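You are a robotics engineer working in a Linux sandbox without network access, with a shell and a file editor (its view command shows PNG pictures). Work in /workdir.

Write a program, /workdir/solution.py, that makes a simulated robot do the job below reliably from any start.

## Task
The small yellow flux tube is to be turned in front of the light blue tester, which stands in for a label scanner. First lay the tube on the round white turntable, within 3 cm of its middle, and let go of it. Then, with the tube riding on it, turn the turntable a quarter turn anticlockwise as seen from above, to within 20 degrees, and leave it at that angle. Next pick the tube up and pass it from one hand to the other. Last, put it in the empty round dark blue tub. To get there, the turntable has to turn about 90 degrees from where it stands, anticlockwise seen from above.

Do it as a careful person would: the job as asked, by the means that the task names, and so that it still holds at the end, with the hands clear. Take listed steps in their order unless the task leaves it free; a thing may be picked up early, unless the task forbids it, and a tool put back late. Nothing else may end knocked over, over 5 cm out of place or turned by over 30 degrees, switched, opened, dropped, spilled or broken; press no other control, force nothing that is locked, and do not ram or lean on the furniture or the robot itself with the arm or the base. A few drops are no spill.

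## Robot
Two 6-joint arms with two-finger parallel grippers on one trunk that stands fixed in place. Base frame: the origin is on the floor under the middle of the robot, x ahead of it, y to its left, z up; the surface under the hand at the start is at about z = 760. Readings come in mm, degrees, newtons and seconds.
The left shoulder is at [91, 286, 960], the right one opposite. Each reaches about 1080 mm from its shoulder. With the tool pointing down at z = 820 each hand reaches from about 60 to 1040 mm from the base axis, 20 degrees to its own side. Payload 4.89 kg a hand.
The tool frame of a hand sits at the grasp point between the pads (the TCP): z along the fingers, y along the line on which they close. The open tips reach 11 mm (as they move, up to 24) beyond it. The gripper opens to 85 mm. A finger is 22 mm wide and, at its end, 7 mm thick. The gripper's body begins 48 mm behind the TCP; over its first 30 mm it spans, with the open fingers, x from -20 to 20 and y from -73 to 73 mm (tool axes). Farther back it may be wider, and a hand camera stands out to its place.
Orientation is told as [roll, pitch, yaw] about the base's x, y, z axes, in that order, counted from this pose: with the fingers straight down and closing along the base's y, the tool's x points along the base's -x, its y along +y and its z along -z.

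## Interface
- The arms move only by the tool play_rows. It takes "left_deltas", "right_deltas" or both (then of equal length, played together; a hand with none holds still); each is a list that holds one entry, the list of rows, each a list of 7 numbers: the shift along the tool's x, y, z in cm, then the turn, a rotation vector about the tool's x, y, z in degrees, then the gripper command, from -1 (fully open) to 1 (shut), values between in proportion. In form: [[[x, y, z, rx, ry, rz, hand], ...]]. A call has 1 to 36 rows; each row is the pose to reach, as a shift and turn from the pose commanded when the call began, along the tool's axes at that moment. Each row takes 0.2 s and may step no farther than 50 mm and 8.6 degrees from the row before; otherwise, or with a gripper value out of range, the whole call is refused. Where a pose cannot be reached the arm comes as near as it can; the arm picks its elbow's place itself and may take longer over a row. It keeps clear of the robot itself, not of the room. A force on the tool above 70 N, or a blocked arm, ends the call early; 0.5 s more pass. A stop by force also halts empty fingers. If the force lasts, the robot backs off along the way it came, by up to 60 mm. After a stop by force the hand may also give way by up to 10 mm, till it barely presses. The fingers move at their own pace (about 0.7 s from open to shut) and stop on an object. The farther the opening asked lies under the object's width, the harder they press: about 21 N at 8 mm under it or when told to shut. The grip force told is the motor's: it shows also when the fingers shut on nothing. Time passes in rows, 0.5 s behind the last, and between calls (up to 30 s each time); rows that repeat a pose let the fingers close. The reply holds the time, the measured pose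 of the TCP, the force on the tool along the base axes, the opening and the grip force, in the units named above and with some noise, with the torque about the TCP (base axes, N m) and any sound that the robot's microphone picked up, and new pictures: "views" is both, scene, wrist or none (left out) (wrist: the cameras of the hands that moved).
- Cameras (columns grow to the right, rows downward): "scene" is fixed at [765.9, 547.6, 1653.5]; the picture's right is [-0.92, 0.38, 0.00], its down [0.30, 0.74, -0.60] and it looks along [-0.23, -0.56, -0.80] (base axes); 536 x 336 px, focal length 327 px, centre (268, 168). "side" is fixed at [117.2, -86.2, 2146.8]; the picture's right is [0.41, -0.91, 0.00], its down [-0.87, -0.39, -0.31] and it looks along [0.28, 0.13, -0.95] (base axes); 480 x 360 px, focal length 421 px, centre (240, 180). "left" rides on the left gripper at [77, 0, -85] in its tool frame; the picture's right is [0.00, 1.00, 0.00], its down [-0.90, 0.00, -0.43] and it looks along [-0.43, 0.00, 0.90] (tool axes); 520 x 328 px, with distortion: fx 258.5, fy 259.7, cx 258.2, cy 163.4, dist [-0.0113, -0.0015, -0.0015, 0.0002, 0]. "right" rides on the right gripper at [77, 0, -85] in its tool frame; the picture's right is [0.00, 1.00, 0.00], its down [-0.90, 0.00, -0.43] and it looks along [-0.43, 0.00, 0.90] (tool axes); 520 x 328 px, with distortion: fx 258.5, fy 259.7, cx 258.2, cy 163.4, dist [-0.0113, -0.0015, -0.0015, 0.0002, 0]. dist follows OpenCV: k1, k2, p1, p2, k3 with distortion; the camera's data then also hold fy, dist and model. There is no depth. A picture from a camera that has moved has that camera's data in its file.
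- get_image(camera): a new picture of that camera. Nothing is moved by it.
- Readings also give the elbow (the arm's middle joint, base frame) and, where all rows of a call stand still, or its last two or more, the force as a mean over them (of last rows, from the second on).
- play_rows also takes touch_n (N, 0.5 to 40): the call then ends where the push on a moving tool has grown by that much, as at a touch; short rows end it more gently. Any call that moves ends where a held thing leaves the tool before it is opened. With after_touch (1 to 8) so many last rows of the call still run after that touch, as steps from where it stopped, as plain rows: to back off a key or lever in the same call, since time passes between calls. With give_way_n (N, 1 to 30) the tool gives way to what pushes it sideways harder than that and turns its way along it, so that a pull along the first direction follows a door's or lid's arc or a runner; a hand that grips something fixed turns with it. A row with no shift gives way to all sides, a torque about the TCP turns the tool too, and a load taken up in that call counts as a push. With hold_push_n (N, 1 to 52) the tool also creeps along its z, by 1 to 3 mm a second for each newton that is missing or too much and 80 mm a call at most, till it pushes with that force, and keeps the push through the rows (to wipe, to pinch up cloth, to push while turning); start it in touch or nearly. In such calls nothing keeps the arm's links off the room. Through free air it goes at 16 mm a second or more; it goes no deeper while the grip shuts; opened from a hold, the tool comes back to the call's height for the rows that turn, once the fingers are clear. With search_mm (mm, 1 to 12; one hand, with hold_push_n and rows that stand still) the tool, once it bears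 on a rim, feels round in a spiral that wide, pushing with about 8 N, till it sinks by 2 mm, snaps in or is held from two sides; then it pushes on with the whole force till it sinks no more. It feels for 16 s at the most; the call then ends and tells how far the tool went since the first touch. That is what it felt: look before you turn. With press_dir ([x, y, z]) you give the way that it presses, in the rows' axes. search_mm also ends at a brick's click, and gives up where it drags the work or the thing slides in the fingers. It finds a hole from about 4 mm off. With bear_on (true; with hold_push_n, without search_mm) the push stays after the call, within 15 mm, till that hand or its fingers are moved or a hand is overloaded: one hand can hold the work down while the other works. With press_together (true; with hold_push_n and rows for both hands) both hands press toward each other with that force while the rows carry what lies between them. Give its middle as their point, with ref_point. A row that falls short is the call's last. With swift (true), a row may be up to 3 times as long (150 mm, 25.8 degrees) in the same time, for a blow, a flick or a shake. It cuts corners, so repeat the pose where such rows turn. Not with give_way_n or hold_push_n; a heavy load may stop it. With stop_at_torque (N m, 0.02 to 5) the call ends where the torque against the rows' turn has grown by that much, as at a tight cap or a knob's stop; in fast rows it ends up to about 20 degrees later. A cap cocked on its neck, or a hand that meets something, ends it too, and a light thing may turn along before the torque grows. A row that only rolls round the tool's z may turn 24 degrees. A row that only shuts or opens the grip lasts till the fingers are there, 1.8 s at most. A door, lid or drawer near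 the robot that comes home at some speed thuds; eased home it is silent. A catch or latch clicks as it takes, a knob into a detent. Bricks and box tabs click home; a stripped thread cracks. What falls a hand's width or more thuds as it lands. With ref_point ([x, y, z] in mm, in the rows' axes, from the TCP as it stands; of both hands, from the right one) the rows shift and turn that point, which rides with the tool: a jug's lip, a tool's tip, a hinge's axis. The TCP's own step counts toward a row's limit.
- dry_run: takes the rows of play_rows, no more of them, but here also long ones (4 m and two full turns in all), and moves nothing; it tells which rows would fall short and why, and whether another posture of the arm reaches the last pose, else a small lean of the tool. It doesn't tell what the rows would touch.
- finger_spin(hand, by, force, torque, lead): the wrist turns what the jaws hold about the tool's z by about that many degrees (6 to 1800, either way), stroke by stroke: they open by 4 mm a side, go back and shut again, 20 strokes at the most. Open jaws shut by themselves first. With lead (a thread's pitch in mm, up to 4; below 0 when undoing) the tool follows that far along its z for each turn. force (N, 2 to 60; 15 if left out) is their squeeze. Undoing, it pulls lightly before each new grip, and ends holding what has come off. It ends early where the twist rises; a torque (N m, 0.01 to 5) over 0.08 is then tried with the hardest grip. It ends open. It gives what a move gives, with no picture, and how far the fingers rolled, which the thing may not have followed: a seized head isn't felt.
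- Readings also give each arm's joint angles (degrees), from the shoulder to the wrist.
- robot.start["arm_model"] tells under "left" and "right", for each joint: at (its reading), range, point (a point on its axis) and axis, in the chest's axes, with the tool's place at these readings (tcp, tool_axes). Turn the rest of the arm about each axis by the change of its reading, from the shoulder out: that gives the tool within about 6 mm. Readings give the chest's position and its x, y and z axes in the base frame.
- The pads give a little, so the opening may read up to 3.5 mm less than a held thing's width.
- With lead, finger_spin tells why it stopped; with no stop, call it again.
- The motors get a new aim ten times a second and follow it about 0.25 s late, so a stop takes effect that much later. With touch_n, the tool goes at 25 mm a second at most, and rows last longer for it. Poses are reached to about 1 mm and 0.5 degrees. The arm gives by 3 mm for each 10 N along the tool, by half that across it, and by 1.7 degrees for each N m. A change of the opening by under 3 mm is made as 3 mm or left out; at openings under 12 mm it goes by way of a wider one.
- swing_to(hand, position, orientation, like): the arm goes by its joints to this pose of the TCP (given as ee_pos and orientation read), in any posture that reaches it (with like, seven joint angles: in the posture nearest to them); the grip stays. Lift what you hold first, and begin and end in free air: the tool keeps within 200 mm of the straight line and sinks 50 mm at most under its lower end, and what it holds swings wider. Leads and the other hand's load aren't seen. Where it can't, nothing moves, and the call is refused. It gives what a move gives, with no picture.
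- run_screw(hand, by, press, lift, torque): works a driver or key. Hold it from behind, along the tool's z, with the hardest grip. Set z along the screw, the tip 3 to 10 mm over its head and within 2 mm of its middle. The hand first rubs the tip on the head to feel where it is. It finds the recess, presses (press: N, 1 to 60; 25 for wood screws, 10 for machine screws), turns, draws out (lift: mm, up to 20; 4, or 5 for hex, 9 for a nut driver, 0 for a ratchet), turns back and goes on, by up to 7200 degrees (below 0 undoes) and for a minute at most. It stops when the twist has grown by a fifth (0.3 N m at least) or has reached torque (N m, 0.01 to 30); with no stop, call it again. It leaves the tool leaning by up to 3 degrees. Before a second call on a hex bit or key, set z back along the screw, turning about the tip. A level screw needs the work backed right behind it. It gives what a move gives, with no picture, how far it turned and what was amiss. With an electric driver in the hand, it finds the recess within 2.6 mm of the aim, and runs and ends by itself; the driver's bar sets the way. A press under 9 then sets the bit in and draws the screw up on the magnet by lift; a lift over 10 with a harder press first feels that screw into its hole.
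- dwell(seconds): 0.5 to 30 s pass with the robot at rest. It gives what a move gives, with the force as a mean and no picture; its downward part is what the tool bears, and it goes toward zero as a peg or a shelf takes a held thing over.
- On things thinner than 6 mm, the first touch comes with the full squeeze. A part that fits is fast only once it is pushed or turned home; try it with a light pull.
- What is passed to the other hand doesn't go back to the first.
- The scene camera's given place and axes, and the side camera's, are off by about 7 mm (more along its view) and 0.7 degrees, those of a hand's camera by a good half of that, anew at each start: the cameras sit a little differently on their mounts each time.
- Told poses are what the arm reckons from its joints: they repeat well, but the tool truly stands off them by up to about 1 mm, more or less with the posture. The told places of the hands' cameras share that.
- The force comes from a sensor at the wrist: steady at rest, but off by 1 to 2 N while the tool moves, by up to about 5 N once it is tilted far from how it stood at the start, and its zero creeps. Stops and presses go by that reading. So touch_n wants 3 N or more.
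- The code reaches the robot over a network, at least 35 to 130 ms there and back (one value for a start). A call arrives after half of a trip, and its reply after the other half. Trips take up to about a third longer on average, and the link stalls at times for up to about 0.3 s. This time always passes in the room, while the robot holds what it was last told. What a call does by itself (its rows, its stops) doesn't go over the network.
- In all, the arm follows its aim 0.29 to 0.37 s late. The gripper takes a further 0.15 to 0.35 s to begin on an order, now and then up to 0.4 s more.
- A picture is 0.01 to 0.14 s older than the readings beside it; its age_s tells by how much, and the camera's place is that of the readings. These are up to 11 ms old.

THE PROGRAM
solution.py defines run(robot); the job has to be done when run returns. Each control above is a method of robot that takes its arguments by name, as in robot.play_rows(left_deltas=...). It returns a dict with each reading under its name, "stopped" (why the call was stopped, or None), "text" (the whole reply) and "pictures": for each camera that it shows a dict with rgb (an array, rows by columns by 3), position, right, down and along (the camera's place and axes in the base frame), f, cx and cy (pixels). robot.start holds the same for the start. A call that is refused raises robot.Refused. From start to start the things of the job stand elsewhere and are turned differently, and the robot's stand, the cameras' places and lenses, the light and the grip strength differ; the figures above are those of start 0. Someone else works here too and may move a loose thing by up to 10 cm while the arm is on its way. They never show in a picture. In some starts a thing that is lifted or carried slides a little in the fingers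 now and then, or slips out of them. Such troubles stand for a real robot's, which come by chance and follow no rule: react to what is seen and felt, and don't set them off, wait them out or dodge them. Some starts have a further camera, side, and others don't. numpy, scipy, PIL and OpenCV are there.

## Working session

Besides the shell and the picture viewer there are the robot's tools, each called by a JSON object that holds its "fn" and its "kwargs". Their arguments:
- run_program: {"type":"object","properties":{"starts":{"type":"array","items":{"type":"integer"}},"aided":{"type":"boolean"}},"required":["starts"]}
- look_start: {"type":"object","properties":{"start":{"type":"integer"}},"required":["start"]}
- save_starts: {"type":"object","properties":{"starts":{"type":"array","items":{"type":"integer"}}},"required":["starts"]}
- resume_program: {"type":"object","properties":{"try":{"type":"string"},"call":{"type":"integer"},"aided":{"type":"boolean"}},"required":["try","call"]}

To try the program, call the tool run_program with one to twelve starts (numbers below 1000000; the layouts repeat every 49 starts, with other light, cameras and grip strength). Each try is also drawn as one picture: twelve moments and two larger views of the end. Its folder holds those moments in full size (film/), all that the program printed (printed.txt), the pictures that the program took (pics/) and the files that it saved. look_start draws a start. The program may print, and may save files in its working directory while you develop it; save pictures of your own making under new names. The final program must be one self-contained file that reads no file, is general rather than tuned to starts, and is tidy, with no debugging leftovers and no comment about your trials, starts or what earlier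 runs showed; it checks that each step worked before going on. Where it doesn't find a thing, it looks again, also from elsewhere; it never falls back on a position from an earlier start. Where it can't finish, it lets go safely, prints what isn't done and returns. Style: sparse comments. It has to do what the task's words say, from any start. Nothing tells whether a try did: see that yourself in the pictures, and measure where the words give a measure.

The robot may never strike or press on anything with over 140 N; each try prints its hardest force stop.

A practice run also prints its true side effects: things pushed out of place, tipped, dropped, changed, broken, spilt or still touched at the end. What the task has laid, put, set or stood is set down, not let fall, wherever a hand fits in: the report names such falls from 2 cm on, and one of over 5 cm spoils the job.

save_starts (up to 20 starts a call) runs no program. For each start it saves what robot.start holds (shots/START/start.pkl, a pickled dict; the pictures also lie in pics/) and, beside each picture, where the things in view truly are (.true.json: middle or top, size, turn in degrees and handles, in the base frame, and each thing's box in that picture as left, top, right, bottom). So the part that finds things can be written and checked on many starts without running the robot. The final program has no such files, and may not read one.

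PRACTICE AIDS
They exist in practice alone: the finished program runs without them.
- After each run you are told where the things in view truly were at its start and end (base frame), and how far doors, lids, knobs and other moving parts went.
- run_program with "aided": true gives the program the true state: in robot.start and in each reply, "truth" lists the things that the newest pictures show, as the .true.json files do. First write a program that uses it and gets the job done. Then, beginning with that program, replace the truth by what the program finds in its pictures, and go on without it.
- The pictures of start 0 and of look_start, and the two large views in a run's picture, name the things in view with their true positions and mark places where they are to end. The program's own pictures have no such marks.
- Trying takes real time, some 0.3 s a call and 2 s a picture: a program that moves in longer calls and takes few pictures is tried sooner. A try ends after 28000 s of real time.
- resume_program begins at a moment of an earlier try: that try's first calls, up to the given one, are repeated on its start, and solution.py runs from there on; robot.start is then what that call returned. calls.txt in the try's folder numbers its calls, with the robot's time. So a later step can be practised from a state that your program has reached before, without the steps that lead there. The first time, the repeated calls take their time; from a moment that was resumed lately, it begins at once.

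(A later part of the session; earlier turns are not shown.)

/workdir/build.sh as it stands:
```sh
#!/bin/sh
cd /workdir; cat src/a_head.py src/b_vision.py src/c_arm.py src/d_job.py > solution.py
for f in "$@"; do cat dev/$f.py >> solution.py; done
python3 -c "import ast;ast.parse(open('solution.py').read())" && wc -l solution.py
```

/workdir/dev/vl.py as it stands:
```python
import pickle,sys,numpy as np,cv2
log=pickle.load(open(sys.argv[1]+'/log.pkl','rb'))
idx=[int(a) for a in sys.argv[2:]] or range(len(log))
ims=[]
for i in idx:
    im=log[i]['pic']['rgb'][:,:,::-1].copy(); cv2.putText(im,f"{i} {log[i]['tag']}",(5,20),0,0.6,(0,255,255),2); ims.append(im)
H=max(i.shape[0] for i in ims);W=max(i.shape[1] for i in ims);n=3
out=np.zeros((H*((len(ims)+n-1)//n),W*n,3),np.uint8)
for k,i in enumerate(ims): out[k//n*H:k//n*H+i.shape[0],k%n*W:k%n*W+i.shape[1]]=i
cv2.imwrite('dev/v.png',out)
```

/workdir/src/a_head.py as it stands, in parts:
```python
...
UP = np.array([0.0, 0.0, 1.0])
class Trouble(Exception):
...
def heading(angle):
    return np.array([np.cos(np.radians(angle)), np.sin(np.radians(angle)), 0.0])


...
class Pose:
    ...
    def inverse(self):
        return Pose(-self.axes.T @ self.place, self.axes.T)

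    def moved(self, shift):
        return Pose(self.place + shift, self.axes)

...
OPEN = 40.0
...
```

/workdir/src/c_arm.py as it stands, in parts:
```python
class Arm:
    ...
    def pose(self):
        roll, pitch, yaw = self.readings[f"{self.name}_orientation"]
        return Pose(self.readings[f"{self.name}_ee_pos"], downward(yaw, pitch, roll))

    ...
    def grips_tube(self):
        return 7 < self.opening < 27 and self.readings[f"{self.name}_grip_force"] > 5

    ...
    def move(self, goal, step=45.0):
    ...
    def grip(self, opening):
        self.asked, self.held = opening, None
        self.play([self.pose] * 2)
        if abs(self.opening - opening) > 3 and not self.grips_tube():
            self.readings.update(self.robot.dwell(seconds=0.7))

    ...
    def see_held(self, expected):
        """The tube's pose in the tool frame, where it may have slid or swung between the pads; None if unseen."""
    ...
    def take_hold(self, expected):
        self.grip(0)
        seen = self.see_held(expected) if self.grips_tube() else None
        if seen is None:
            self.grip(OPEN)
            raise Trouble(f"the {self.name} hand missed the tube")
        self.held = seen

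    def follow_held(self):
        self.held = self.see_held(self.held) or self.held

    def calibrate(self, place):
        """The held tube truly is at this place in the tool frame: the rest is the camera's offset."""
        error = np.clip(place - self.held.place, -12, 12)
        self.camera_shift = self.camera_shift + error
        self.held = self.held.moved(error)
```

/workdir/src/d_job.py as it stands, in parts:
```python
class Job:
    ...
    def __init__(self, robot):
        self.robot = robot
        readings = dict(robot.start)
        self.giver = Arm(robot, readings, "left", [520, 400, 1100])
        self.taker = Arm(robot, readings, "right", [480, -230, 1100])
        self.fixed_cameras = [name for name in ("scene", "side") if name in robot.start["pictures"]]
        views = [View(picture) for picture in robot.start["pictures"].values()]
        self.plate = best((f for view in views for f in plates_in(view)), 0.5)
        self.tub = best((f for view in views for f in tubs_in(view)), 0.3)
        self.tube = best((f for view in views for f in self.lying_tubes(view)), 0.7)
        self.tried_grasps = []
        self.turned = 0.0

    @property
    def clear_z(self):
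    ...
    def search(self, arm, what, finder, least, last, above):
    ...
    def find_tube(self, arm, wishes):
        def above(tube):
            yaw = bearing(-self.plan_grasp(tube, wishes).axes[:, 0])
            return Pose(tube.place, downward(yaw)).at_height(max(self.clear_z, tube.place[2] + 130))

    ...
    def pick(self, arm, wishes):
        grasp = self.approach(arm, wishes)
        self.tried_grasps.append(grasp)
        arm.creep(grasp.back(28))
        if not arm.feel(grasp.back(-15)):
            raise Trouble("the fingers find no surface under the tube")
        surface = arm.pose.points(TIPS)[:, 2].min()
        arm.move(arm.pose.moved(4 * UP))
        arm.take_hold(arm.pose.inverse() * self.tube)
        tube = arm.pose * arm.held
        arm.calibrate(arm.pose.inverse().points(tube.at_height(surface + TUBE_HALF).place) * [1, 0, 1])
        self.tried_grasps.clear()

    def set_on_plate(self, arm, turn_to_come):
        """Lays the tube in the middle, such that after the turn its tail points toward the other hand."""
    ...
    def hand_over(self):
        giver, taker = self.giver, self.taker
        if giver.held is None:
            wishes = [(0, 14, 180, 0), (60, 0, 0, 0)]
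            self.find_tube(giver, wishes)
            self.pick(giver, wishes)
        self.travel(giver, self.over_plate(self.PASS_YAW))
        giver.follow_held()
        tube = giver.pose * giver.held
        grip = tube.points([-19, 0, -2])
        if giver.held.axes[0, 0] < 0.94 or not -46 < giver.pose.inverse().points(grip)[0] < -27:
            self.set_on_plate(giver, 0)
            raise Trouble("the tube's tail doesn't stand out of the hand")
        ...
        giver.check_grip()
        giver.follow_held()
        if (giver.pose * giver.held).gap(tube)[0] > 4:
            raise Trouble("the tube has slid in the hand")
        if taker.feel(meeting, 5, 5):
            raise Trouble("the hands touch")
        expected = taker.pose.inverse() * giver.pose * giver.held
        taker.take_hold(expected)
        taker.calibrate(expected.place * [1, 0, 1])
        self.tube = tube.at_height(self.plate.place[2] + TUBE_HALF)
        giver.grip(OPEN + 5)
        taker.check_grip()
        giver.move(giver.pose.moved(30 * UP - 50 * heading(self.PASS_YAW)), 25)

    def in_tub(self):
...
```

View /workdir/runs/009_start4/film.png

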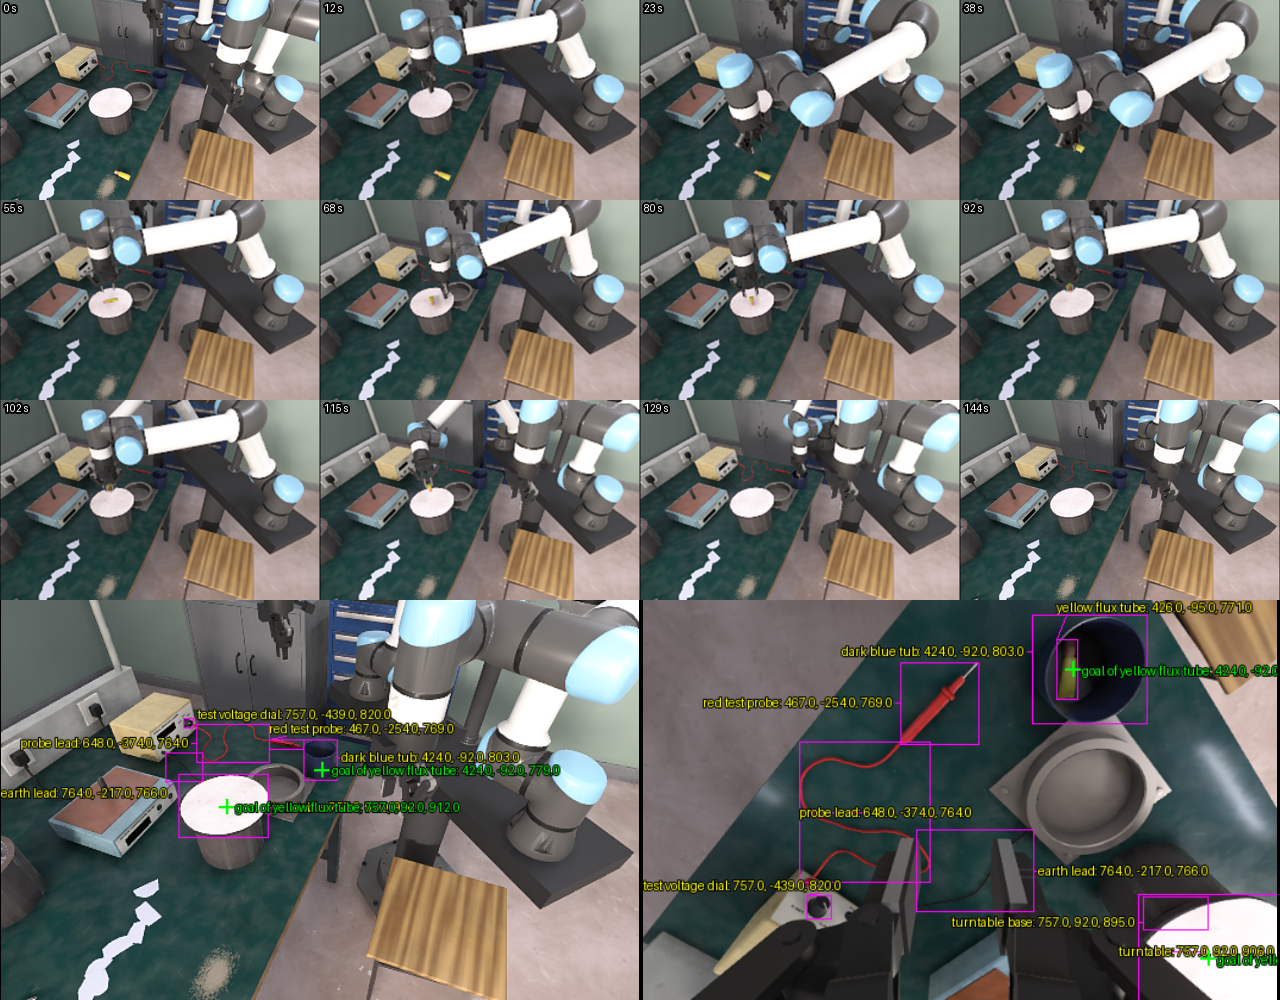

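```bash
cd /workdir && python3 - <<'E'
s=open('src/c_arm.py').read()
s=s.replace('''        self.grip(0)
        seen = self.see_held(expected) if self.grips_tube() else None
        if seen is None:
            self.grip(OPEN)
            raise Trouble(f"the {self.name} hand missed the tube")
        self.held = seen
''','''        self.grip(0)
        if not self.grips_tube():
            self.grip(OPEN)
            raise Trouble(f"the {self.name} hand missed the tube")
        self.held = expected
''')
open('src/c_arm.py','w').write(s)
s=open('src/d_job.py').read()
s=s.replace('''        arm.take_hold(arm.pose.inverse() * self.tube)
''','''        arm.take_hold(arm.pose.inverse() * self.tube)
        arm.held = arm.see_held(arm.held)
        if arm.held is None:
            arm.grip(OPEN)
            raise Trouble("the tube isn't seen between the fingers")
''')
s=s.replace('''        taker.calibrate(expected.place * [1, 0, 1])
''','')
s=s.replace('''        giver.move(giver.pose.moved(30 * UP - 50 * heading(self.PASS_YAW)), 25)
''','''        self.passed = True
        giver.move(giver.pose.moved(30 * UP - 50 * heading(self.PASS_YAW)), 25)
        taker.follow_held()
        taker.calibrate(expected.place * [1, 0, 1])
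''')
s=s.replace('''        giver, taker = self.giver, self.taker
        if giver.held is None:''','''        giver, taker = self.giver, self.taker
        if self.passed:
            return
        if giver.held is None:''')
s=s.replace("        self.turned = 0.0\n","        self.turned = 0.0\n        self.passed = False\n")
s=s.replace("tube.place[2] + 130","tube.place[2] + 80")
open('src/d_job.py','w').write(s)
E
./build.sh trace
```

```text
811 solution.py
```

{"fn": "run_program", "kwargs": {"starts": [49,50,51,52,53,54,55,56,57,58,59,60]}}

```text
start 49: the program ran to its end; ended at 144 s after 74 calls; force stops 0; side effects: none; picture: runs/010_start49/film.png
truly, at the start (base frame, mm): yellow flux tube middle [853.0, 240.0, 767.0], turned -45.0 degrees; turntable plate top [792.0, 57.0, 912.0], turned -135.0 degrees; turntable middle [792.0, 57.0, 906.0], turned to 0.0 degrees (shut 0.0, open 360.0); dark blue tub middle [378.0, -131.0, 803.0], turned -65.0 degrees; red test probe middle [503.0, -290.0, 769.0], turned 135.0 degrees; unwound stator core middle [792.0, 57.0, 825.0], turned -135.0 degrees; earth lead middle [800.0, -252.0, 766.0]
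truly, at the end (base frame, mm): yellow flux tube middle [384.0, -132.0, 771.0], turned -175.0 degrees; turntable plate top [792.0, 57.0, 912.0], turned -47.0 degrees; turntable middle [792.0, 57.0, 906.0], turned to 87.8 degrees (shut 0.0, open 360.0); dark blue tub middle [378.0, -131.0, 803.0], turned -65.0 degrees; red test probe middle [503.0, -290.0, 769.0], turned 135.0 degrees; probe lead middle [683.0, -409.0, 764.0]
truly, parts that move: turntable turns from 0 (shut) to 360 (open) degrees: 0 at the start, -0.1 to 87.8 on the way, 87.8 at the end; coil tester power key slides from 0 (shut) to 2 (open) mm: -0 at the start, -0 to -0 on the way, -0 at the end; coil tester test key slides from 0 (shut) to 2 (open) mm: -0 at the start, -0 to -0 on the way, -0 at the end; insulation tester power key slides from 0 (shut) to 2 (open) mm: -0 at the start, -0 to -0 on the way, -0 at the end; high voltage key slides from 0 (shut) to 2 (open) mm: -0 at the start, -0 to -0 on the way, -0 at the end
Done: the turntable was turned by 88 degrees and the tube is in the tub.

start 50: the program ran to its end; ended at 157 s after 74 calls; force stops 0; side effects: none; picture: runs/010_start50/film.png
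truly, at the start (base frame, mm): yellow flux tube middle [826.0, 260.0, 767.0], turned -45.0 degrees; turntable plate top [757.0, 92.0, 912.0], turned -135.0 degrees; turntable middle [757.0, 92.0, 906.0], turned to 0.0 degrees (shut 0.0, open 360.0); dark blue tub middle [439.0, -104.0, 803.0], turned 28.0 degrees; red test probe middle [467.0, -254.0, 769.0], turned 135.0 degrees; unwound stator core middle [757.0, 92.0, 825.0], turned -135.0 degrees; earth lead middle [764.0, -217.0, 766.0]; probe lead middle [648.0, -374.0, 764.0]
truly, at the end (base frame, mm): yellow flux tube middle [444.0, -104.0, 771.0], turned -179.0 degrees; turntable plate top [757.0, 92.0, 912.0], turned -46.0 degrees; turntable middle [757.0, 92.0, 906.0], turned to 89.4 degrees (shut 0.0, open 360.0); dark blue tub middle [439.0, -104.0, 803.0], turned 28.0 degrees; red test probe middle [467.0, -254.0, 769.0], turned 135.0 degrees; probe lead middle [648.0, -374.0, 764.0]; turntable base middle [757.0, 92.0, 895.0], turned -135.0 degrees; earth lead middle [764.0, -217.0, 766.0]; test voltage dial middle [757.0, -438.0, 820.0], turned to 0.0 degrees (shut 0.0, open 100.0)
truly, parts that move: turntable turns from 0 (shut) to 360 (open) degrees: 0 at the start, -0.1 to 89.4 on the way, 89.4 at the end; test voltage dial turns from 0 (shut) to 100 (open) degrees: 0 at the start, 0 to 0 on the way, 0 at the end; coil tester power key slides from 0 (shut) to 2 (open) mm: -0 at the start, -0 to -0 on the way, -0 at the end; coil tester test key slides from 0 (shut) to 2 (open) mm: -0 at the start, -0 to -0 on the way, -0 at the end; high voltage key slides from 0 (shut) to 2 (open) mm: -0 at the start, -0 to -0 on the way, -0 at the end
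Done: the turntable was turned by 89 degrees and the tube is in the tub.

start 51: the program ran to its end; ended at 140 s after 74 calls; force stops 0; side effects: none; picture: runs/010_start51/film.png
truly, at the start (base frame, mm): yellow flux tube middle [857.0, 320.0, 767.0], turned -45.0 degrees; turntable plate top [792.0, 57.0, 912.0], turned -135.0 degrees; turntable middle [792.0, 57.0, 906.0], turned to 0.0 degrees (shut 0.0, open 360.0); dark blue tub middle [401.0, -159.0, 803.0], turned -148.0 degrees; red test probe middle [503.0, -290.0, 769.0], turned 135.0 degrees
truly, at the end (base frame, mm): yellow flux tube middle [405.0, -166.0, 771.0], turned -173.0 degrees; turntable plate top [792.0, 57.0, 912.0], turned -50.0 degrees; turntable middle [792.0, 57.0, 906.0], turned to 85.0 degrees (shut 0.0, open 360.0); dark blue tub middle [401.0, -159.0, 803.0], turned -148.0 degrees; red test probe middle [503.0, -290.0, 769.0], turned 135.0 degrees; probe lead middle [683.0, -410.0, 764.0]
truly, parts that move: turntable turns from 0 (shut) to 360 (open) degrees: 0 at the start, -0.1 to 85 on the way, 85 at the end; coil tester power key slides from 0 (shut) to 2 (open) mm: -0 at the start, -0 to -0 on the way, -0 at the end; coil tester test key slides from 0 (shut) to 2 (open) mm: -0 at the start, -0 to -0 on the way, -0 at the end; test voltage dial turns from 0 (shut) to 100 (open) degrees: 0 at the start, 0 to 0 on the way, 0 at the end
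Done: the turntable was turned by 85 degrees and the tube is in the tub.

start 52: the program ran to its end; ended at 146 s after 74 calls; force stops 0; side effects: none; picture: runs/010_start52/film.png
truly, at the start (base frame, mm): yellow flux tube middle [729.0, 360.0, 767.0], turned -45.0 degrees; turntable plate top [721.0, 127.0, 912.0], turned -135.0 degrees; turntable middle [721.0, 127.0, 906.0], turned to 0.0 degrees (shut 0.0, open 360.0); dark blue tub middle [352.0, -96.0, 803.0], turned 141.0 degrees; unwound stator core middle [721.0, 127.0, 825.0], turned -135.0 degrees; red test probe middle [432.0, -219.0, 769.0], turned 135.0 degrees
truly, at the end (base frame, mm): yellow flux tube middle [358.0, -95.0, 771.0], turned 174.0 degrees; turntable plate top [721.0, 127.0, 912.0], turned -47.0 degrees; turntable middle [721.0, 127.0, 906.0], turned to 88.5 degrees (shut 0.0, open 360.0); dark blue tub middle [352.0, -96.0, 803.0], turned 141.0 degrees; red test probe middle [432.0, -219.0, 769.0], turned 135.0 degrees; probe lead middle [612.0, -339.0, 764.0]; turntable base middle [721.0, 127.0, 895.0], turned -135.0 degrees; test voltage dial middle [721.0, -403.0, 820.0], turned to 0.0 degrees (shut 0.0, open 100.0); earth lead middle [729.0, -182.0, 766.0]; unwound stator core middle [721.0, 127.0, 825.0], turned -135.0 degrees
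truly, parts that move: turntable turns from 0 (shut) to 360 (open) degrees: 0 at the start, -0.1 to 88.5 on the way, 88.5 at the end; test voltage dial turns from 0 (shut) to 100 (open) degrees: 0 at the start, 0 to 0 on the way, 0 at the end; high voltage key slides from 0 (shut) to 2 (open) mm: -0 at the start, -0 to -0 on the way, -0 at the end; coil tester power key slides from 0 (shut) to 2 (open) mm: -0 at the start, -0 to -0 on the way, -0 at the end; coil tester test key slides from 0 (shut) to 2 (open) mm: -0 at the start, -0 to -0 on the way, -0 at the end; insulation tester power key slides from 0 (shut) to 2 (open) mm: -0 at the start, -0 to -0 on the way, -0 at the end
Done: the turntable was turned by 88 degrees and the tube is in the tub.

start 53: the program ran to its end; ended at 148 s after 74 calls; force stops 0; side effects: none; picture: runs/010_start53/film.png
truly, at the start (base frame, mm): yellow flux tube middle [810.0, 375.0, 767.0], turned -45.0 degrees; turntable plate top [757.0, 92.0, 912.0], turned -135.0 degrees; turntable middle [757.0, 92.0, 906.0], turned to 0.0 degrees (shut 0.0, open 360.0); dark blue tub middle [424.0, -92.0, 803.0], turned 146.0 degrees; red test probe middle [467.0, -254.0, 769.0], turned 135.0 degrees; unwound stator core middle [757.0, 92.0, 825.0], turned -135.0 degrees
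truly, at the end (base frame, mm): yellow flux tube middle [429.0, -89.0, 769.0], turned -177.0 degrees; turntable plate top [757.0, 92.0, 912.0], turned -46.0 degrees; turntable middle [757.0, 92.0, 906.0], turned to 88.9 degrees (shut 0.0, open 360.0); dark blue tub middle [425.0, -92.0, 803.0], turned 146.0 degrees; red test probe middle [467.0, -254.0, 769.0], turned 135.0 degrees; probe lead middle [648.0, -374.0, 764.0]; turntable base middle [757.0, 92.0, 895.0], turned -135.0 degrees; earth lead middle [764.0, -217.0, 766.0]; test voltage dial middle [757.0, -439.0, 820.0], turned to 0.0 degrees (shut 0.0, open 100.0)
truly, parts that move: turntable turns from 0 (shut) to 360 (open) degrees: 0 at the start, -0.1 to 88.9 on the way, 88.9 at the end; test voltage dial turns from 0 (shut) to 100 (open) degrees: 0 at the start, 0 to 0 on the way, 0 at the end; coil tester power key slides from 0 (shut) to 2 (open) mm: -0 at the start, -0 to -0 on the way, -0 at the end; coil tester test key slides from 0 (shut) to 2 (open) mm: -0 at the start, -0 to -0 on the way, -0 at the end; insulation tester power key slides from 0 (shut) to 2 (open) mm: -0 at the start, -0 to -0 on the way, -0 at the end; high voltage key slides from 0 (shut) to 2 (open) mm: -0 at the start, -0 to -0 on the way, -0 at the end
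Done: the turntable was turned by 89 degrees and the tube is in the tub.

start 54: the program ran to its end; ended at 149 s after 74 calls; force stops 0; side effects: none; picture: runs/010_start54/film.png
truly, at the start (base frame, mm): yellow flux tube middle [793.0, 395.0, 767.0], turned -45.0 degrees; turntable plate top [721.0, 127.0, 912.0], turned -135.0 degrees; turntable middle [721.0, 127.0, 906.0], turned to 0.0 degrees (shut 0.0, open 360.0); dark blue tub middle [329.0, -63.0, 803.0], turned -77.0 degrees; turntable base middle [721.0, 127.0, 895.0], turned -135.0 degrees; unwound stator core middle [721.0, 127.0, 825.0], turned -135.0 degrees; red test probe middle [432.0, -219.0, 769.0], turned 135.0 degrees
truly, at the end (base frame, mm): yellow flux tube middle [334.0, -60.0, 771.0], turned -178.0 degrees; turntable plate top [721.0, 127.0, 912.0], turned -48.0 degrees; turntable middle [721.0, 127.0, 906.0], turned to 87.1 degrees (shut 0.0, open 360.0); dark blue tub middle [329.0, -63.0, 803.0], turned -77.0 degrees; red test probe middle [432.0, -219.0, 769.0], turned 135.0 degrees; probe lead middle [612.0, -339.0, 764.0]; turntable base middle [721.0, 127.0, 895.0], turned -135.0 degrees; test voltage dial middle [721.0, -403.0, 820.0], turned to 0.0 degrees (shut 0.0, open 100.0); earth lead middle [729.0, -182.0, 766.0]; unwound stator core middle [721.0, 127.0, 825.0], turned -135.0 degrees
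truly, parts that move: turntable turns from 0 (shut) to 360 (open) degrees: 0 at the start, -0.1 to 87.1 on the way, 87.1 at the end; test voltage dial turns from 0 (shut) to 100 (open) degrees: 0 at the start, 0 to 0 on the way, 0 at the end; high voltage key slides from 0 (shut) to 2 (open) mm: -0 at the start, -0 to -0 on the way, -0 at the end; coil tester power key slides from 0 (shut) to 2 (open) mm: -0 at the start, -0 to -0 on the way, -0 at the end; coil tester test key slides from 0 (shut) to 2 (open) mm: -0 at the start, -0 to -0 on the way, -0 at the end; insulation tester power key slides from 0 (shut) to 2 (open) mm: -0 at the start, -0 to -0 on the way, -0 at the end
Done: the turntable was turned by 87 degrees and the tube is in the tub.

start 55: the program ran to its end; ended at 147 s after 74 calls; force stops 0; side effects: none; picture: runs/010_start55/film.png
truly, at the start (base frame, mm): yellow flux tube middle [733.0, 337.0, 767.0], turned -45.0 degrees; turntable plate top [757.0, 92.0, 912.0], turned -135.0 degrees; turntable middle [757.0, 92.0, 906.0], turned to 0.0 degrees (shut 0.0, open 360.0); dark blue tub middle [360.0, -63.0, 803.0], turned 116.0 degrees; red test probe middle [467.0, -254.0, 769.0], turned 135.0 degrees
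truly, at the end (base frame, mm): yellow flux tube middle [366.0, -64.0, 771.0], turned -178.0 degrees; turntable plate top [757.0, 92.0, 912.0], turned -46.0 degrees; turntable middle [757.0, 92.0, 906.0], turned to 88.8 degrees (shut 0.0, open 360.0); dark blue tub middle [360.0, -63.0, 803.0], turned 116.0 degrees; red test probe middle [467.0, -254.0, 769.0], turned 135.0 degrees; probe lead middle [648.0, -374.0, 764.0]; earth lead middle [764.0, -217.0, 766.0]; turntable base middle [757.0, 92.0, 895.0], turned -135.0 degrees; test voltage dial middle [757.0, -439.0, 820.0], turned to 0.0 degrees (shut 0.0, open 100.0)
truly, parts that move: turntable turns from 0 (shut) to 360 (open) degrees: 0 at the start, -0.1 to 88.8 on the way, 88.8 at the end; test voltage dial turns from 0 (shut) to 100 (open) degrees: 0 at the start, 0 to 0 on the way, 0 at the end; coil tester power key slides from 0 (shut) to 2 (open) mm: -0 at the start, -0 to -0 on the way, -0 at the end; coil tester test key slides from 0 (shut) to 2 (open) mm: -0 at the start, -0 to -0 on the way, -0 at the end; high voltage key slides from 0 (shut) to 2 (open) mm: -0 at the start, -0 to -0 on the way, -0 at the end
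Done: the turntable was turned by 88 degrees and the tube is in the tub.

start 56: the program ran to its end; ended at 146 s after 74 calls; force stops 0; side effects: none; picture: runs/010_start56/film.png
truly, at the start (base frame, mm): yellow flux tube middle [848.0, 409.0, 767.0], turned -45.0 degrees; turntable plate top [792.0, 127.0, 912.0], turned -135.0 degrees; turntable middle [792.0, 127.0, 906.0], turned to 0.0 degrees (shut 0.0, open 360.0); dark blue tub middle [420.0, -38.0, 803.0], turned -120.0 degrees; red test probe middle [503.0, -219.0, 769.0], turned 135.0 degrees; turntable base middle [792.0, 127.0, 895.0], turned -135.0 degrees
truly, at the end (base frame, mm): yellow flux tube middle [425.0, -36.0, 771.0], turned 179.0 degrees; turntable plate top [792.0, 127.0, 912.0], turned -48.0 degrees; turntable middle [792.0, 127.0, 906.0], turned to 86.7 degrees (shut 0.0, open 360.0); dark blue tub middle [420.0, -38.0, 803.0], turned -120.0 degrees; red test probe middle [503.0, -219.0, 769.0], turned 135.0 degrees; probe lead middle [683.0, -339.0, 764.0]; turntable base middle [792.0, 127.0, 895.0], turned -135.0 degrees
truly, parts that move: turntable turns from 0 (shut) to 360 (open) degrees: 0 at the start, -0.1 to 86.7 on the way, 86.7 at the end; coil tester power key slides from 0 (shut) to 2 (open) mm: -0 at the start, -0 to -0 on the way, -0 at the end; coil tester test key slides from 0 (shut) to 2 (open) mm: -0 at the start, -0 to -0 on the way, -0 at the end; high voltage key slides from 0 (shut) to 2 (open) mm: -0 at the start, -0 to -0 on the way, -0 at the end; test voltage dial turns from 0 (shut) to 100 (open) degrees: 0 at the start, 0 to 0 on the way, 0 at the end
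Done: the turntable was turned by 87 degrees and the tube is in the tub.

start 57: the program ran to its end; ended at 149 s after 74 calls; force stops 0; side effects: none; picture: runs/010_start57/film.png
truly, at the start (base frame, mm): yellow flux tube middle [778.0, 324.0, 767.0], turned -45.0 degrees; turntable plate top [721.0, 127.0, 912.0], turned -135.0 degrees; turntable middle [721.0, 127.0, 906.0], turned to 0.0 degrees (shut 0.0, open 360.0); dark blue tub middle [358.0, -92.0, 803.0], turned -145.0 degrees; red test probe middle [432.0, -219.0, 769.0], turned 135.0 degrees; earth lead middle [729.0, -182.0, 766.0]; unwound stator core middle [721.0, 127.0, 825.0], turned -135.0 degrees; probe lead middle [612.0, -339.0, 764.0]; coil tester test key middle [836.0, -83.0, 796.0], slid to -0.0 (shut 0.0, open 2.0); coil tester power key middle [869.0, -49.0, 796.0], slid to -0.0 (shut 0.0, open 2.0); test voltage dial middle [721.0, -403.0, 820.0], turned to 0.0 degrees (shut 0.0, open 100.0); high voltage key middle [767.0, -371.0, 797.0], slid to -0.0 (shut 0.0, open 2.0)
truly, at the end (base frame, mm): yellow flux tube middle [361.0, -94.0, 771.0], turned -179.0 degrees; turntable plate top [721.0, 127.0, 912.0], turned -45.0 degrees; turntable middle [721.0, 127.0, 906.0], turned to 89.8 degrees (shut 0.0, open 360.0); dark blue tub middle [358.0, -92.0, 803.0], turned -145.0 degrees; red test probe middle [432.0, -219.0, 769.0], turned 135.0 degrees; probe lead middle [612.0, -339.0, 764.0]; turntable base middle [721.0, 127.0, 895.0], turned -135.0 degrees; test voltage dial middle [721.0, -403.0, 820.0], turned to 0.0 degrees (shut 0.0, open 100.0); earth lead middle [729.0, -182.0, 766.0]; unwound stator core middle [721.0, 127.0, 825.0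], turned -135.0 degrees
truly, parts that move: turntable turns from 0 (shut) to 360 (open) degrees: 0 at the start, 0 to 89.8 on the way, 89.8 at the end; coil tester test key slides from 0 (shut) to 2 (open) mm: -0 at the start, -0 to -0 on the way, -0 at the end; coil tester power key slides from 0 (shut) to 2 (open) mm: -0 at the start, -0 to -0 on the way, -0 at the end; test voltage dial turns from 0 (shut) to 100 (open) degrees: 0 at the start, 0 to 0 on the way, 0 at the end; high voltage key slides from 0 (shut) to 2 (open) mm: -0 at the start, -0 to -0 on the way, -0 at the end
Done: the turntable was turned by 90 degrees and the tube is in the tub.

start 58: the program ran to its end; ended at 169 s after 86 calls; force stops 0; side effects: none; picture: runs/010_start58/film.png
truly, at the start (base frame, mm): yellow flux tube middle [859.0, 295.0, 767.0], turned -45.0 degrees; turntable plate top [792.0, 57.0, 912.0], turned -135.0 degrees; turntable middle [792.0, 57.0, 906.0], turned to 0.0 degrees (shut 0.0, open 360.0); dark blue tub middle [407.0, -105.0, 803.0], turned 23.0 degrees; red test probe middle [503.0, -290.0, 769.0], turned 135.0 degrees; earth lead middle [800.0, -252.0, 766.0]; unwound stator core middle [792.0, 57.0, 825.0], turned -135.0 degrees; probe lead middle [683.0, -409.0, 764.0]; coil tester test key middle [906.0, -154.0, 796.0], slid to -0.0 (shut 0.0, open 2.0); coil tester power key middle [940.0, -120.0, 796.0], slid to -0.0 (shut 0.0, open 2.0); test voltage dial middle [792.0, -474.0, 820.0], turned to 0.0 degrees (shut 0.0, open 100.0); high voltage key middle [838.0, -441.0, 797.0], slid to -0.0 (shut 0.0, open 2.0)
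truly, at the end (base frame, mm): yellow flux tube middle [413.0, -103.0, 771.0], turned -175.0 degrees; turntable plate top [792.0, 57.0, 912.0], turned -45.0 degrees; turntable middle [792.0, 57.0, 906.0], turned to 89.8 degrees (shut 0.0, open 360.0); dark blue tub middle [407.0, -105.0, 803.0], turned 23.0 degrees; red test probe middle [503.0, -290.0, 769.0], turned 135.0 degrees; probe lead middle [683.0, -409.0, 764.0]
truly, parts that move: turntable turns from 0 (shut) to 360 (open) degrees: 0 at the start, 0 to 89.8 on the way, 89.8 at the end; coil tester test key slides from 0 (shut) to 2 (open) mm: -0 at the start, -0 to -0 on the way, -0 at the end; coil tester power key slides from 0 (shut) to 2 (open) mm: -0 at the start, -0 to -0 on the way, -0 at the end; test voltage dial turns from 0 (shut) to 100 (open) degrees: 0 at the start, 0 to 0 on the way, 0 at the end; high voltage key slides from 0 (shut) to 2 (open) mm: -0 at the start, -0 to -0 on the way, -0 at the end
Done: the turntable was turned by 89 degrees and the tube is in the tub.

start 59: the program ran to its end; ended at 146 s after 74 calls; force stops 0; side effects: none; picture: runs/010_start59/film.png
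truly, at the start (base frame, mm): yellow flux tube middle [752.0, 381.0, 767.0], turned -45.0 degrees; turntable plate top [757.0, 163.0, 912.0], turned -135.0 degrees; turntable middle [757.0, 163.0, 906.0], turned to 0.0 degrees (shut 0.0, open 360.0); dark blue tub middle [351.0, -14.0, 803.0], turned -71.0 degrees; turntable base middle [757.0, 163.0, 895.0], turned -135.0 degrees; unwound stator core middle [757.0, 163.0, 825.0], turned -135.0 degrees; red test probe middle [467.0, -184.0, 769.0], turned 135.0 degrees; earth lead middle [764.0, -146.0, 766.0]; coil tester test key middle [871.0, -48.0, 796.0], slid to -0.0 (shut 0.0, open 2.0); coil tester power key middle [905.0, -14.0, 796.0], slid to -0.0 (shut 0.0, open 2.0); probe lead middle [648.0, -304.0, 764.0]
truly, at the end (base frame, mm): yellow flux tube middle [351.0, -27.0, 771.0], turned -167.0 degrees; turntable plate top [757.0, 163.0, 912.0], turned -47.0 degrees; turntable middle [757.0, 163.0, 906.0], turned to 87.9 degrees (shut 0.0, open 360.0); dark blue tub middle [351.0, -14.0, 803.0], turned -71.0 degrees; red test probe middle [467.0, -184.0, 769.0], turned 135.0 degrees; probe lead middle [648.0, -304.0, 764.0]; turntable base middle [757.0, 163.0, 895.0], turned -135.0 degrees; test voltage dial middle [757.0, -368.0, 820.0], turned to 0.0 degrees (shut 0.0, open 100.0); unwound stator core middle [757.0, 163.0, 825.0], turned -135.0 degrees; earth lead middle [764.0, -146.0, 766.0]
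truly, parts that move: turntable turns from 0 (shut) to 360 (open) degrees: 0 at the start, -0.1 to 87.9 on the way, 87.9 at the end; coil tester test key slides from 0 (shut) to 2 (open) mm: -0 at the start, -0 to -0 on the way, -0 at the end; coil tester power key slides from 0 (shut) to 2 (open) mm: -0 at the start, -0 to -0 on the way, -0 at the end; test voltage dial turns from 0 (shut) to 100 (open) degrees: 0 at the start, 0 to 0 on the way, 0 at the end; insulation tester power key slides from 0 (shut) to 2 (open) mm: -0 at the start, -0 to -0 on the way, -0 at the end; high voltage key slides from 0 (shut) to 2 (open) mm: -0 at the start, -0 to -0 on the way, -0 at the end
Done: the turntable was turned by 88 degrees and the tube is in the tub.

start 60: the program ran to its end; ended at 146 s after 74 calls; force stops 0; side effects: none; picture: runs/010_start60/film.png
truly, at the start (base frame, mm): yellow flux tube middle [805.0, 260.0, 767.0], turned -45.0 degrees; turntable plate top [757.0, 92.0, 912.0], turned -135.0 degrees; turntable middle [757.0, 92.0, 906.0], turned to 0.0 degrees (shut 0.0, open 360.0); dark blue tub middle [375.0, -115.0, 803.0], turned 100.0 degrees; red test probe middle [467.0, -254.0, 769.0], turned 135.0 degrees; unwound stator core middle [757.0, 92.0, 825.0], turned -135.0 degrees; earth lead middle [764.0, -217.0, 766.0]; probe lead middle [648.0, -374.0, 764.0]
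truly, at the end (base frame, mm): yellow flux tube middle [379.0, -102.0, 769.0], turned 165.0 degrees; turntable plate top [757.0, 92.0, 912.0], turned -49.0 degrees; turntable middle [757.0, 92.0, 906.0], turned to 86.3 degrees (shut 0.0, open 360.0); dark blue tub middle [376.0, -115.0, 803.0], turned 100.0 degrees; red test probe middle [467.0, -254.0, 769.0], turned 135.0 degrees; probe lead middle [648.0, -374.0, 764.0]; turntable base middle [757.0, 92.0, 895.0], turned -135.0 degrees; earth lead middle [764.0, -217.0, 766.0]; test voltage dial middle [757.0, -438.0, 820.0], turned to 0.0 degrees (shut 0.0, open 100.0)
truly, parts that move: turntable turns from 0 (shut) to 360 (open) degrees: 0 at the start, -0.2 to 86.3 on the way, 86.3 at the end; test voltage dial turns from 0 (shut) to 100 (open) degrees: 0 at the start, 0 to 0 on the way, 0 at the end; coil tester power key slides from 0 (shut) to 2 (open) mm: -0 at the start, -0 to -0 on the way, -0 at the end; coil tester test key slides from 0 (shut) to 2 (open) mm: -0 at the start, -0 to -0 on the way, -0 at the end; high voltage key slides from 0 (shut) to 2 (open) mm: -0 at the start, -0 to -0 on the way, -0 at the end
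Done: the turntable was turned by 86 degrees and the tube is in the tub.
```

```bash
cd /workdir && cat > dev/sum.py <<'E'
import sys,glob,re,numpy as np
P=lambda s:[np.array(eval(x)) for x in re.findall(r'P(\[[^\]]*\])',s)]
for r in sorted(sum((glob.glob(a) for a in sys.argv[1:]),[]),key=lambda r:(r[:8],int(r.split('start')[1]))):
    L=open(r+'/out.txt').read().split('\n'); o=[]
    t0=P(L[2]); tub0=P(L[1]); marg={}
    for l in L[3:]:
        if l.startswith('  best'):
            sc=eval(re.search(r'\[.*?\]',l)[0]); k=re.search(r'least (\S+)',l)[1]
            marg[k]=min(marg.get(k,1),max(sc,default=0))
        elif l.startswith('approach') and t0:
            d=np.linalg.norm((P(l.split('tube=')[1])[0]-t0[0])[:2]); t0=None; o.append(f'mv{d:.0f}')
        elif l.startswith('see_held'):
            p=P(l); e=re.findall(r'\]\[(.*?)\]',l)
            if len(p)<2: o.append('UNSEEN')
            elif np.abs(p[1]-p[0]).max()>4 or abs(eval(e[0])[1]-eval(e[1])[1])>8: o.append(f'{l[9]}{(p[1]-p[0]).round().astype(int).tolist()}p{eval(e[1])[1]-eval(e[0])[1]}'.replace(' ',''))
        elif l.startswith('feel right') and 'P[' in l and P(l)[0][2]<835: o.append('tub'+re.search(r'-> (.)',l)[1]+re.search(r'at\[.*?, .*?, (.*?)\]',l)[1])
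        elif l.startswith('grip right 2'): o.append(re.search(r'op=\S+',l)[0])
        elif l.startswith('in_tub') and tub0: o.append(f"tubmv{np.linalg.norm((P(l.split('tub=')[1])[0]-tub0[0])[:2]):.0f}")
        elif l.startswith('drag_plate'): o.append('drag'+l.split()[1][:-3])
        elif 'STOP' in l or 'sound' in l or '!!' in l: o.append(l.strip()[:100])
    print(r[5:],' '.join(o),'|',' '.join(f'{k}:{v}' for k,v in marg.items()))
E
python3 dev/sum.py 'runs/010*'; grep -n "turned=" runs/010_start58/out.txt | cut -c1-220
```

```text
010_start49 mv3 drag90 tubT829.4 op=28.3 tubmv6 | 0.45:0.82 0.75:1 0.7:1 0.55:0.87 0.6:0.99 0.33:0.6 0.3:0.54
010_start50 mv7 drag90 r[0,3,4]p7 tubT831.1 op=28.8 tubmv6 | 0.45:0.74 0.75:1 0.7:0.99 0.55:0.78 0.6:0.97 0.33:0.61 0.3:0.52
010_start51 mv4 drag90 tubT827.5 op=28.8 tubmv19 | 0.45:0.7 0.75:1 0.7:0.99 0.55:0.89 0.6:0.99 0.33:0.77 0.3:0.54
010_start52 mv10 drag90 r[3,-1,-5]p5 tubT830.8 op=28.8 tubmv20 | 0.45:0.71 0.75:1 0.7:1 0.55:0.92 0.6:0.99 0.33:0.58 0.3:0.56
010_start53 mv13 drag90 r[2,-2,5]p6 tubT829.9 tubmv27 | 0.45:0.77 0.75:1 0.7:1 0.55:0.78 0.6:0.99 0.33:0.5 0.3:0.09
010_start54 mv4 drag90 r[5,-1,3]p7 tubT829.4 op=28.9 tubmv24 | 0.45:0.82 0.75:1 0.7:1 0.55:0.82 0.6:0.99 0.33:0.56 0.3:0.6
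010_start55 mv2 drag90 l[-3,0,5]p-3 r[-4,-1,3]p4 tubT828.4 op=28.1 tubmv5 | 0.45:0.76 0.75:1 0.7:1 0.55:0.84 0.6:0.99 0.33:0.61 0.3:0.49
010_start56 mv5 drag90 r[-8,-2,2]p3 tubT826.9 op=28.8 tubmv21 | 0.45:0.77 0.75:0.99 0.7:1 0.55:0.81 0.6:0.99 0.33:0.5 0.3:0.52
010_start57 mv5 drag90 l[-4,1,0]p5 r[1,-1,11]p-6 tubT831.0 op=28.0 tubmv9 | 0.45:0.66 0.75:0.88 0.7:0.71 0.55:0.84 0.6:0.75 0.33:0.56 0.3:0.5
010_start58 mv56 drag90 drag5 tubT829.1 op=28.8 tubmv34 | 0.45:0.8 0.75:1 0.7:0.99 0.55:0.92 0.6:1 0.33:0.43 0.3:0.54
010_start59 mv10 drag90 l[-3,0,5]p-3 r[-6,1,8]p5 tubT830.8 op=27.5 tubmv14 | 0.45:0.61 0.75:1 0.7:1 0.55:0.9 0.6:0.99 0.33:0.72 0.3:0.5
010_start60 mv6 drag90 r[0,1,7]p-8 r[5,-1,-1]p11 tubT828.9 op=28.9 tubmv5 | 0.45:0.62 0.75:0.99 0.7:1 0.55:0.75 0.6:1 0.33:0.62 0.3:0.49
14:survey  -> None plate=P[796.0,61.2,913.0][0,0,0] tube=P[852.9,290.9,767.1][0,0,-45] tub=P[375.7,-118.0,758.9][0,0,0] turned=0.0 shift=[1.0, 0.6, 0.0]
27:approach  left  -> P[852.2,347.2,784.5][180,0,136] plate=P[796.0,61.2,913.0][0,0,0] tube=P[852.2,347.2,769.9][2,1,-44] tub=P[375.7,-118.0,758.9][0,0,0] turned=0.0 shift=[1.0, 0.6, 0.0]
51:tube_on_plate  -> 1.24 plate=P[795.2,61.2,910.4][0,0,0] tube=P[796.3,61.6,919.0][-2,-1,-5] tub=P[375.7,-118.0,758.9][0,0,0] turned=0.0 shift=[1.0, -0.3, 2.7]
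56:drag_plate  90.00 -> None plate=P[795.2,61.2,910.4][0,0,0] tube=P[796.3,61.6,919.0][-2,-1,-5] tub=P[375.7,-118.0,758.9][0,0,0] turned=0.0 shift=[1.0, -0.3, 2.7]
62:tube_on_plate  -> 1.38 plate=P[788.7,62.2,910.9][0,0,0] tube=P[788.8,63.6,917.6][0,1,80] tub=P[375.7,-118.0,758.9][0,0,0] turned=0.0 shift=[1.0, -0.3, 2.7]
67:drag_plate  5.14 -> None plate=P[788.7,62.2,910.9][0,0,0] tube=P[788.8,63.6,917.6][0,1,80] tub=P[375.7,-118.0,758.9][0,0,0] turned=84.9 shift=[1.0, -0.3, 2.7]
73:tube_on_plate  -> 1.51 plate=P[788.2,61.9,910.8][0,0,0] tube=P[788.2,63.4,917.2][1,1,85] tub=P[375.7,-118.0,758.9][0,0,0] turned=84.9 shift=[1.0, -0.3, 2.7]
74:turn  -> None plate=P[788.2,61.9,910.8][0,0,0] tube=P[788.2,63.4,917.2][1,1,85] tub=P[375.7,-118.0,758.9][0,0,0] turned=89.4 shift=[1.0, -0.3, 2.7]
82:approach  left  -> P[789.4,77.2,932.0][180,0,85] plate=P[788.2,61.9,910.8][0,0,0] tube=P[788.1,63.3,917.4][-1,1,85] tub=P[375.7,-118.0,758.9][0,0,0] turned=89.4 shift=[1.0, -0.3, 2.7]
129:in_tub  -> True plate=P[788.2,61.9,910.8][0,0,0] tube=P[786.6,44.6,917.8][0,4,86] tub=P[406.5,-103.3,762.8][0,0,0] turned=89.4 shift=[1.1, 1.2, -3.3]
```

```bash
cd /workdir && tail -22 runs/010_start53/out.txt | cut -c1-170 | sed 's/\.0\b//g; s/, /,/g'; echo; grep -A1 '\[pic' runs/010_start57/out.txt | grep -v '^--' | cut -c1-100 | paste - - | cut -c1-150 | sed -n 4,16p; python3 dev/vl.py runs/010_start53 15 16 18 19 && cp dev/v.png dev/v1.png && python3 dev/vl.py runs/010_start57 3 4 5 8 9 11 12 15 17
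```

```text
move left P[520,400,1100][180,0,180] -> None t=118.8 at[519.8,400.2,1098.3] op=44.6 g=0.2 F=[0.1,-0.6,0.1] 
move right P[748,33.5,996.7][-180,-60,85] -> None t=120.2 at[748.2,33.8,997.1] op=21.6 g=22.9 F=[-1.8,1.3,-2] 
move right P[397.4,-99.4,989.3][180,0,180] -> None t=125.4 at[397.1,-98.8,988.1] op=20.2 g=23.1 F=[-0.4,1.3,-1] 
  [pic 16 call 61] right 
  best [0.5,0.13,0.17] least 0.33 -> P[423.4,-92,763.5][0,0,0]
  [pic 17 call 62] right 
  best [0.86,0.94] least 0.55 -> P[383.3,-96.9,959.5][6,60,-176]
see_held right P[9.9,0,31.6][-174,-59,-4] -> P[13.7,1.7,28.7][-174,-60,-4] 
move right P[423.4,-92,928.7][180,0,180] 30 -> None t=127.9 at[424,-92.2,928.9] op=20.2 g=22.7 F=[-0.7,0.6,-0.3] 
  [pic 18 call 64] right 
  best [0.57,0.19,0.12] least 0.3 -> P[422.9,-91.4,764.9][0,0,0]
move right P[422.9,-91.4,915.2][180,0,180] 20 -> None t=129.6 at[422.7,-91.3,914.8] op=20.2 g=23 F=[-0.6,-0.4,-0.4] 
feel right P[422.9,-91.4,848][180,0,180] 5.00 6.00 -> False t=133.4 at[422.7,-91,848.5] op=19.4 g=23.3 F=[-0.1,0.1,0] 
feel right P[422.9,-91.4,826][180,0,180] -> True t=137.6 at[423.7,-91.8,829.9] op=8.6 g=23 F=[0,0.5,-0.2] 
grip right 15.60 -> None t=139.2 at[423.7,-91.8,829.9] op=15.5 g=0 F=[-0.1,0.7,-0.1] 
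move right P[423.7,-91.8,869.9][180,0,180] 8 -> None t=141.8 at[423.6,-92,869.5] op=15.5 g=0 F=[-0.9,0.1,-1] 
move right P[423.2,-92,996.7][180,0,180] -> None t=143.8 at[422.6,-92.1,996.9] op=15.5 g=0 F=[0.1,0.4,-1] 
move right P[467.9,-91.4,1004.9][180,0,180] -> None t=145.2 at[468.6,-91.6,1005] op=15.5 g=0 F=[-0.8,0.1,-0.2] 
  [pic 19 call 73] right 
  best [0.04,0.02,0.09] least 0.3 -> None
in_tub  -> True plate=P[753.9,95.1,911.7][0,0,0] tube=P[752.4,78.5,918.7][4,5,86] tub=P[422.9,-91.4,764.9][0,0,0] turned=88.6 shift=[-0.7,5.3,-0.8]
move right P[480,-230,1100][180,0,180] -> None t=147.8 at[480.1,-229.6,1100.3] op=15.5 g=0.1 F=[-1,0.2,-0.9] 

  [pic 3 call 9] left 	  best [1.0] least 0.75 -> P[776.7,322.3,772.4][0,0,-45]
  [pic 4 call 12] left 	  best [1.0] least 0.7 -> P[777.3,322.8,772.9][0,1,-45]
  [pic 5 call 17] left 	  best [0.88] least 0.55 -> P[776.9,322.7,773.4][0,2,-44]
  [pic 6 call 20] left 	  best [0.66, 0.16, 0.12] least 0.45 -> P[724.9,129.3,910.9][0,0,0]
  [pic 7 call 21] left 	  best [0.75, 0.75, 0.57, 0.49, 0.59, 0.72, 0.63, 0.71, 0.53, 0.84, 0.65, 0.38, 0.77, 0.32, 0.67, 0.
  [pic 8 call 28] left 	  best [0.72, 0.16, 0.2] least 0.45 -> P[725.4,128.4,910.4][0,0,0]
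  [pic 9 call 36] left 	  best [0.7, 0.19] least 0.45 -> P[718.4,129.6,910.6][0,0,0]
  [pic 10 call 38] left 	  best [0.88] least 0.75 -> P[719.6,130.6,917.4][3,1,85]
  [pic 11 call 41] left 	  best [0.71] least 0.7 -> P[719.6,130.7,916.9][4,1,85]
  [pic 12 call 46] left 	  best [0.9] least 0.55 -> P[720.0,126.3,916.7][2,-4,85]
  [pic 13 call 49] left 	  best [0.9] least 0.55 -> P[716.4,111.2,983.0][3,-4,84]
  [pic 14 call 52] left 	  best [0.87, 0.77, 0.86, 0.77, 0.58, 0.68, 0.71, 0.71, 0.56, 0.66, 0.46, 0.56, 0.49, 0.63, 0.3, 0.2
  [pic 15 call 57] right 	  best [0.64, 0.9] least 0.55 -> P[716.4,121.2,978.8][3,1,86]
```

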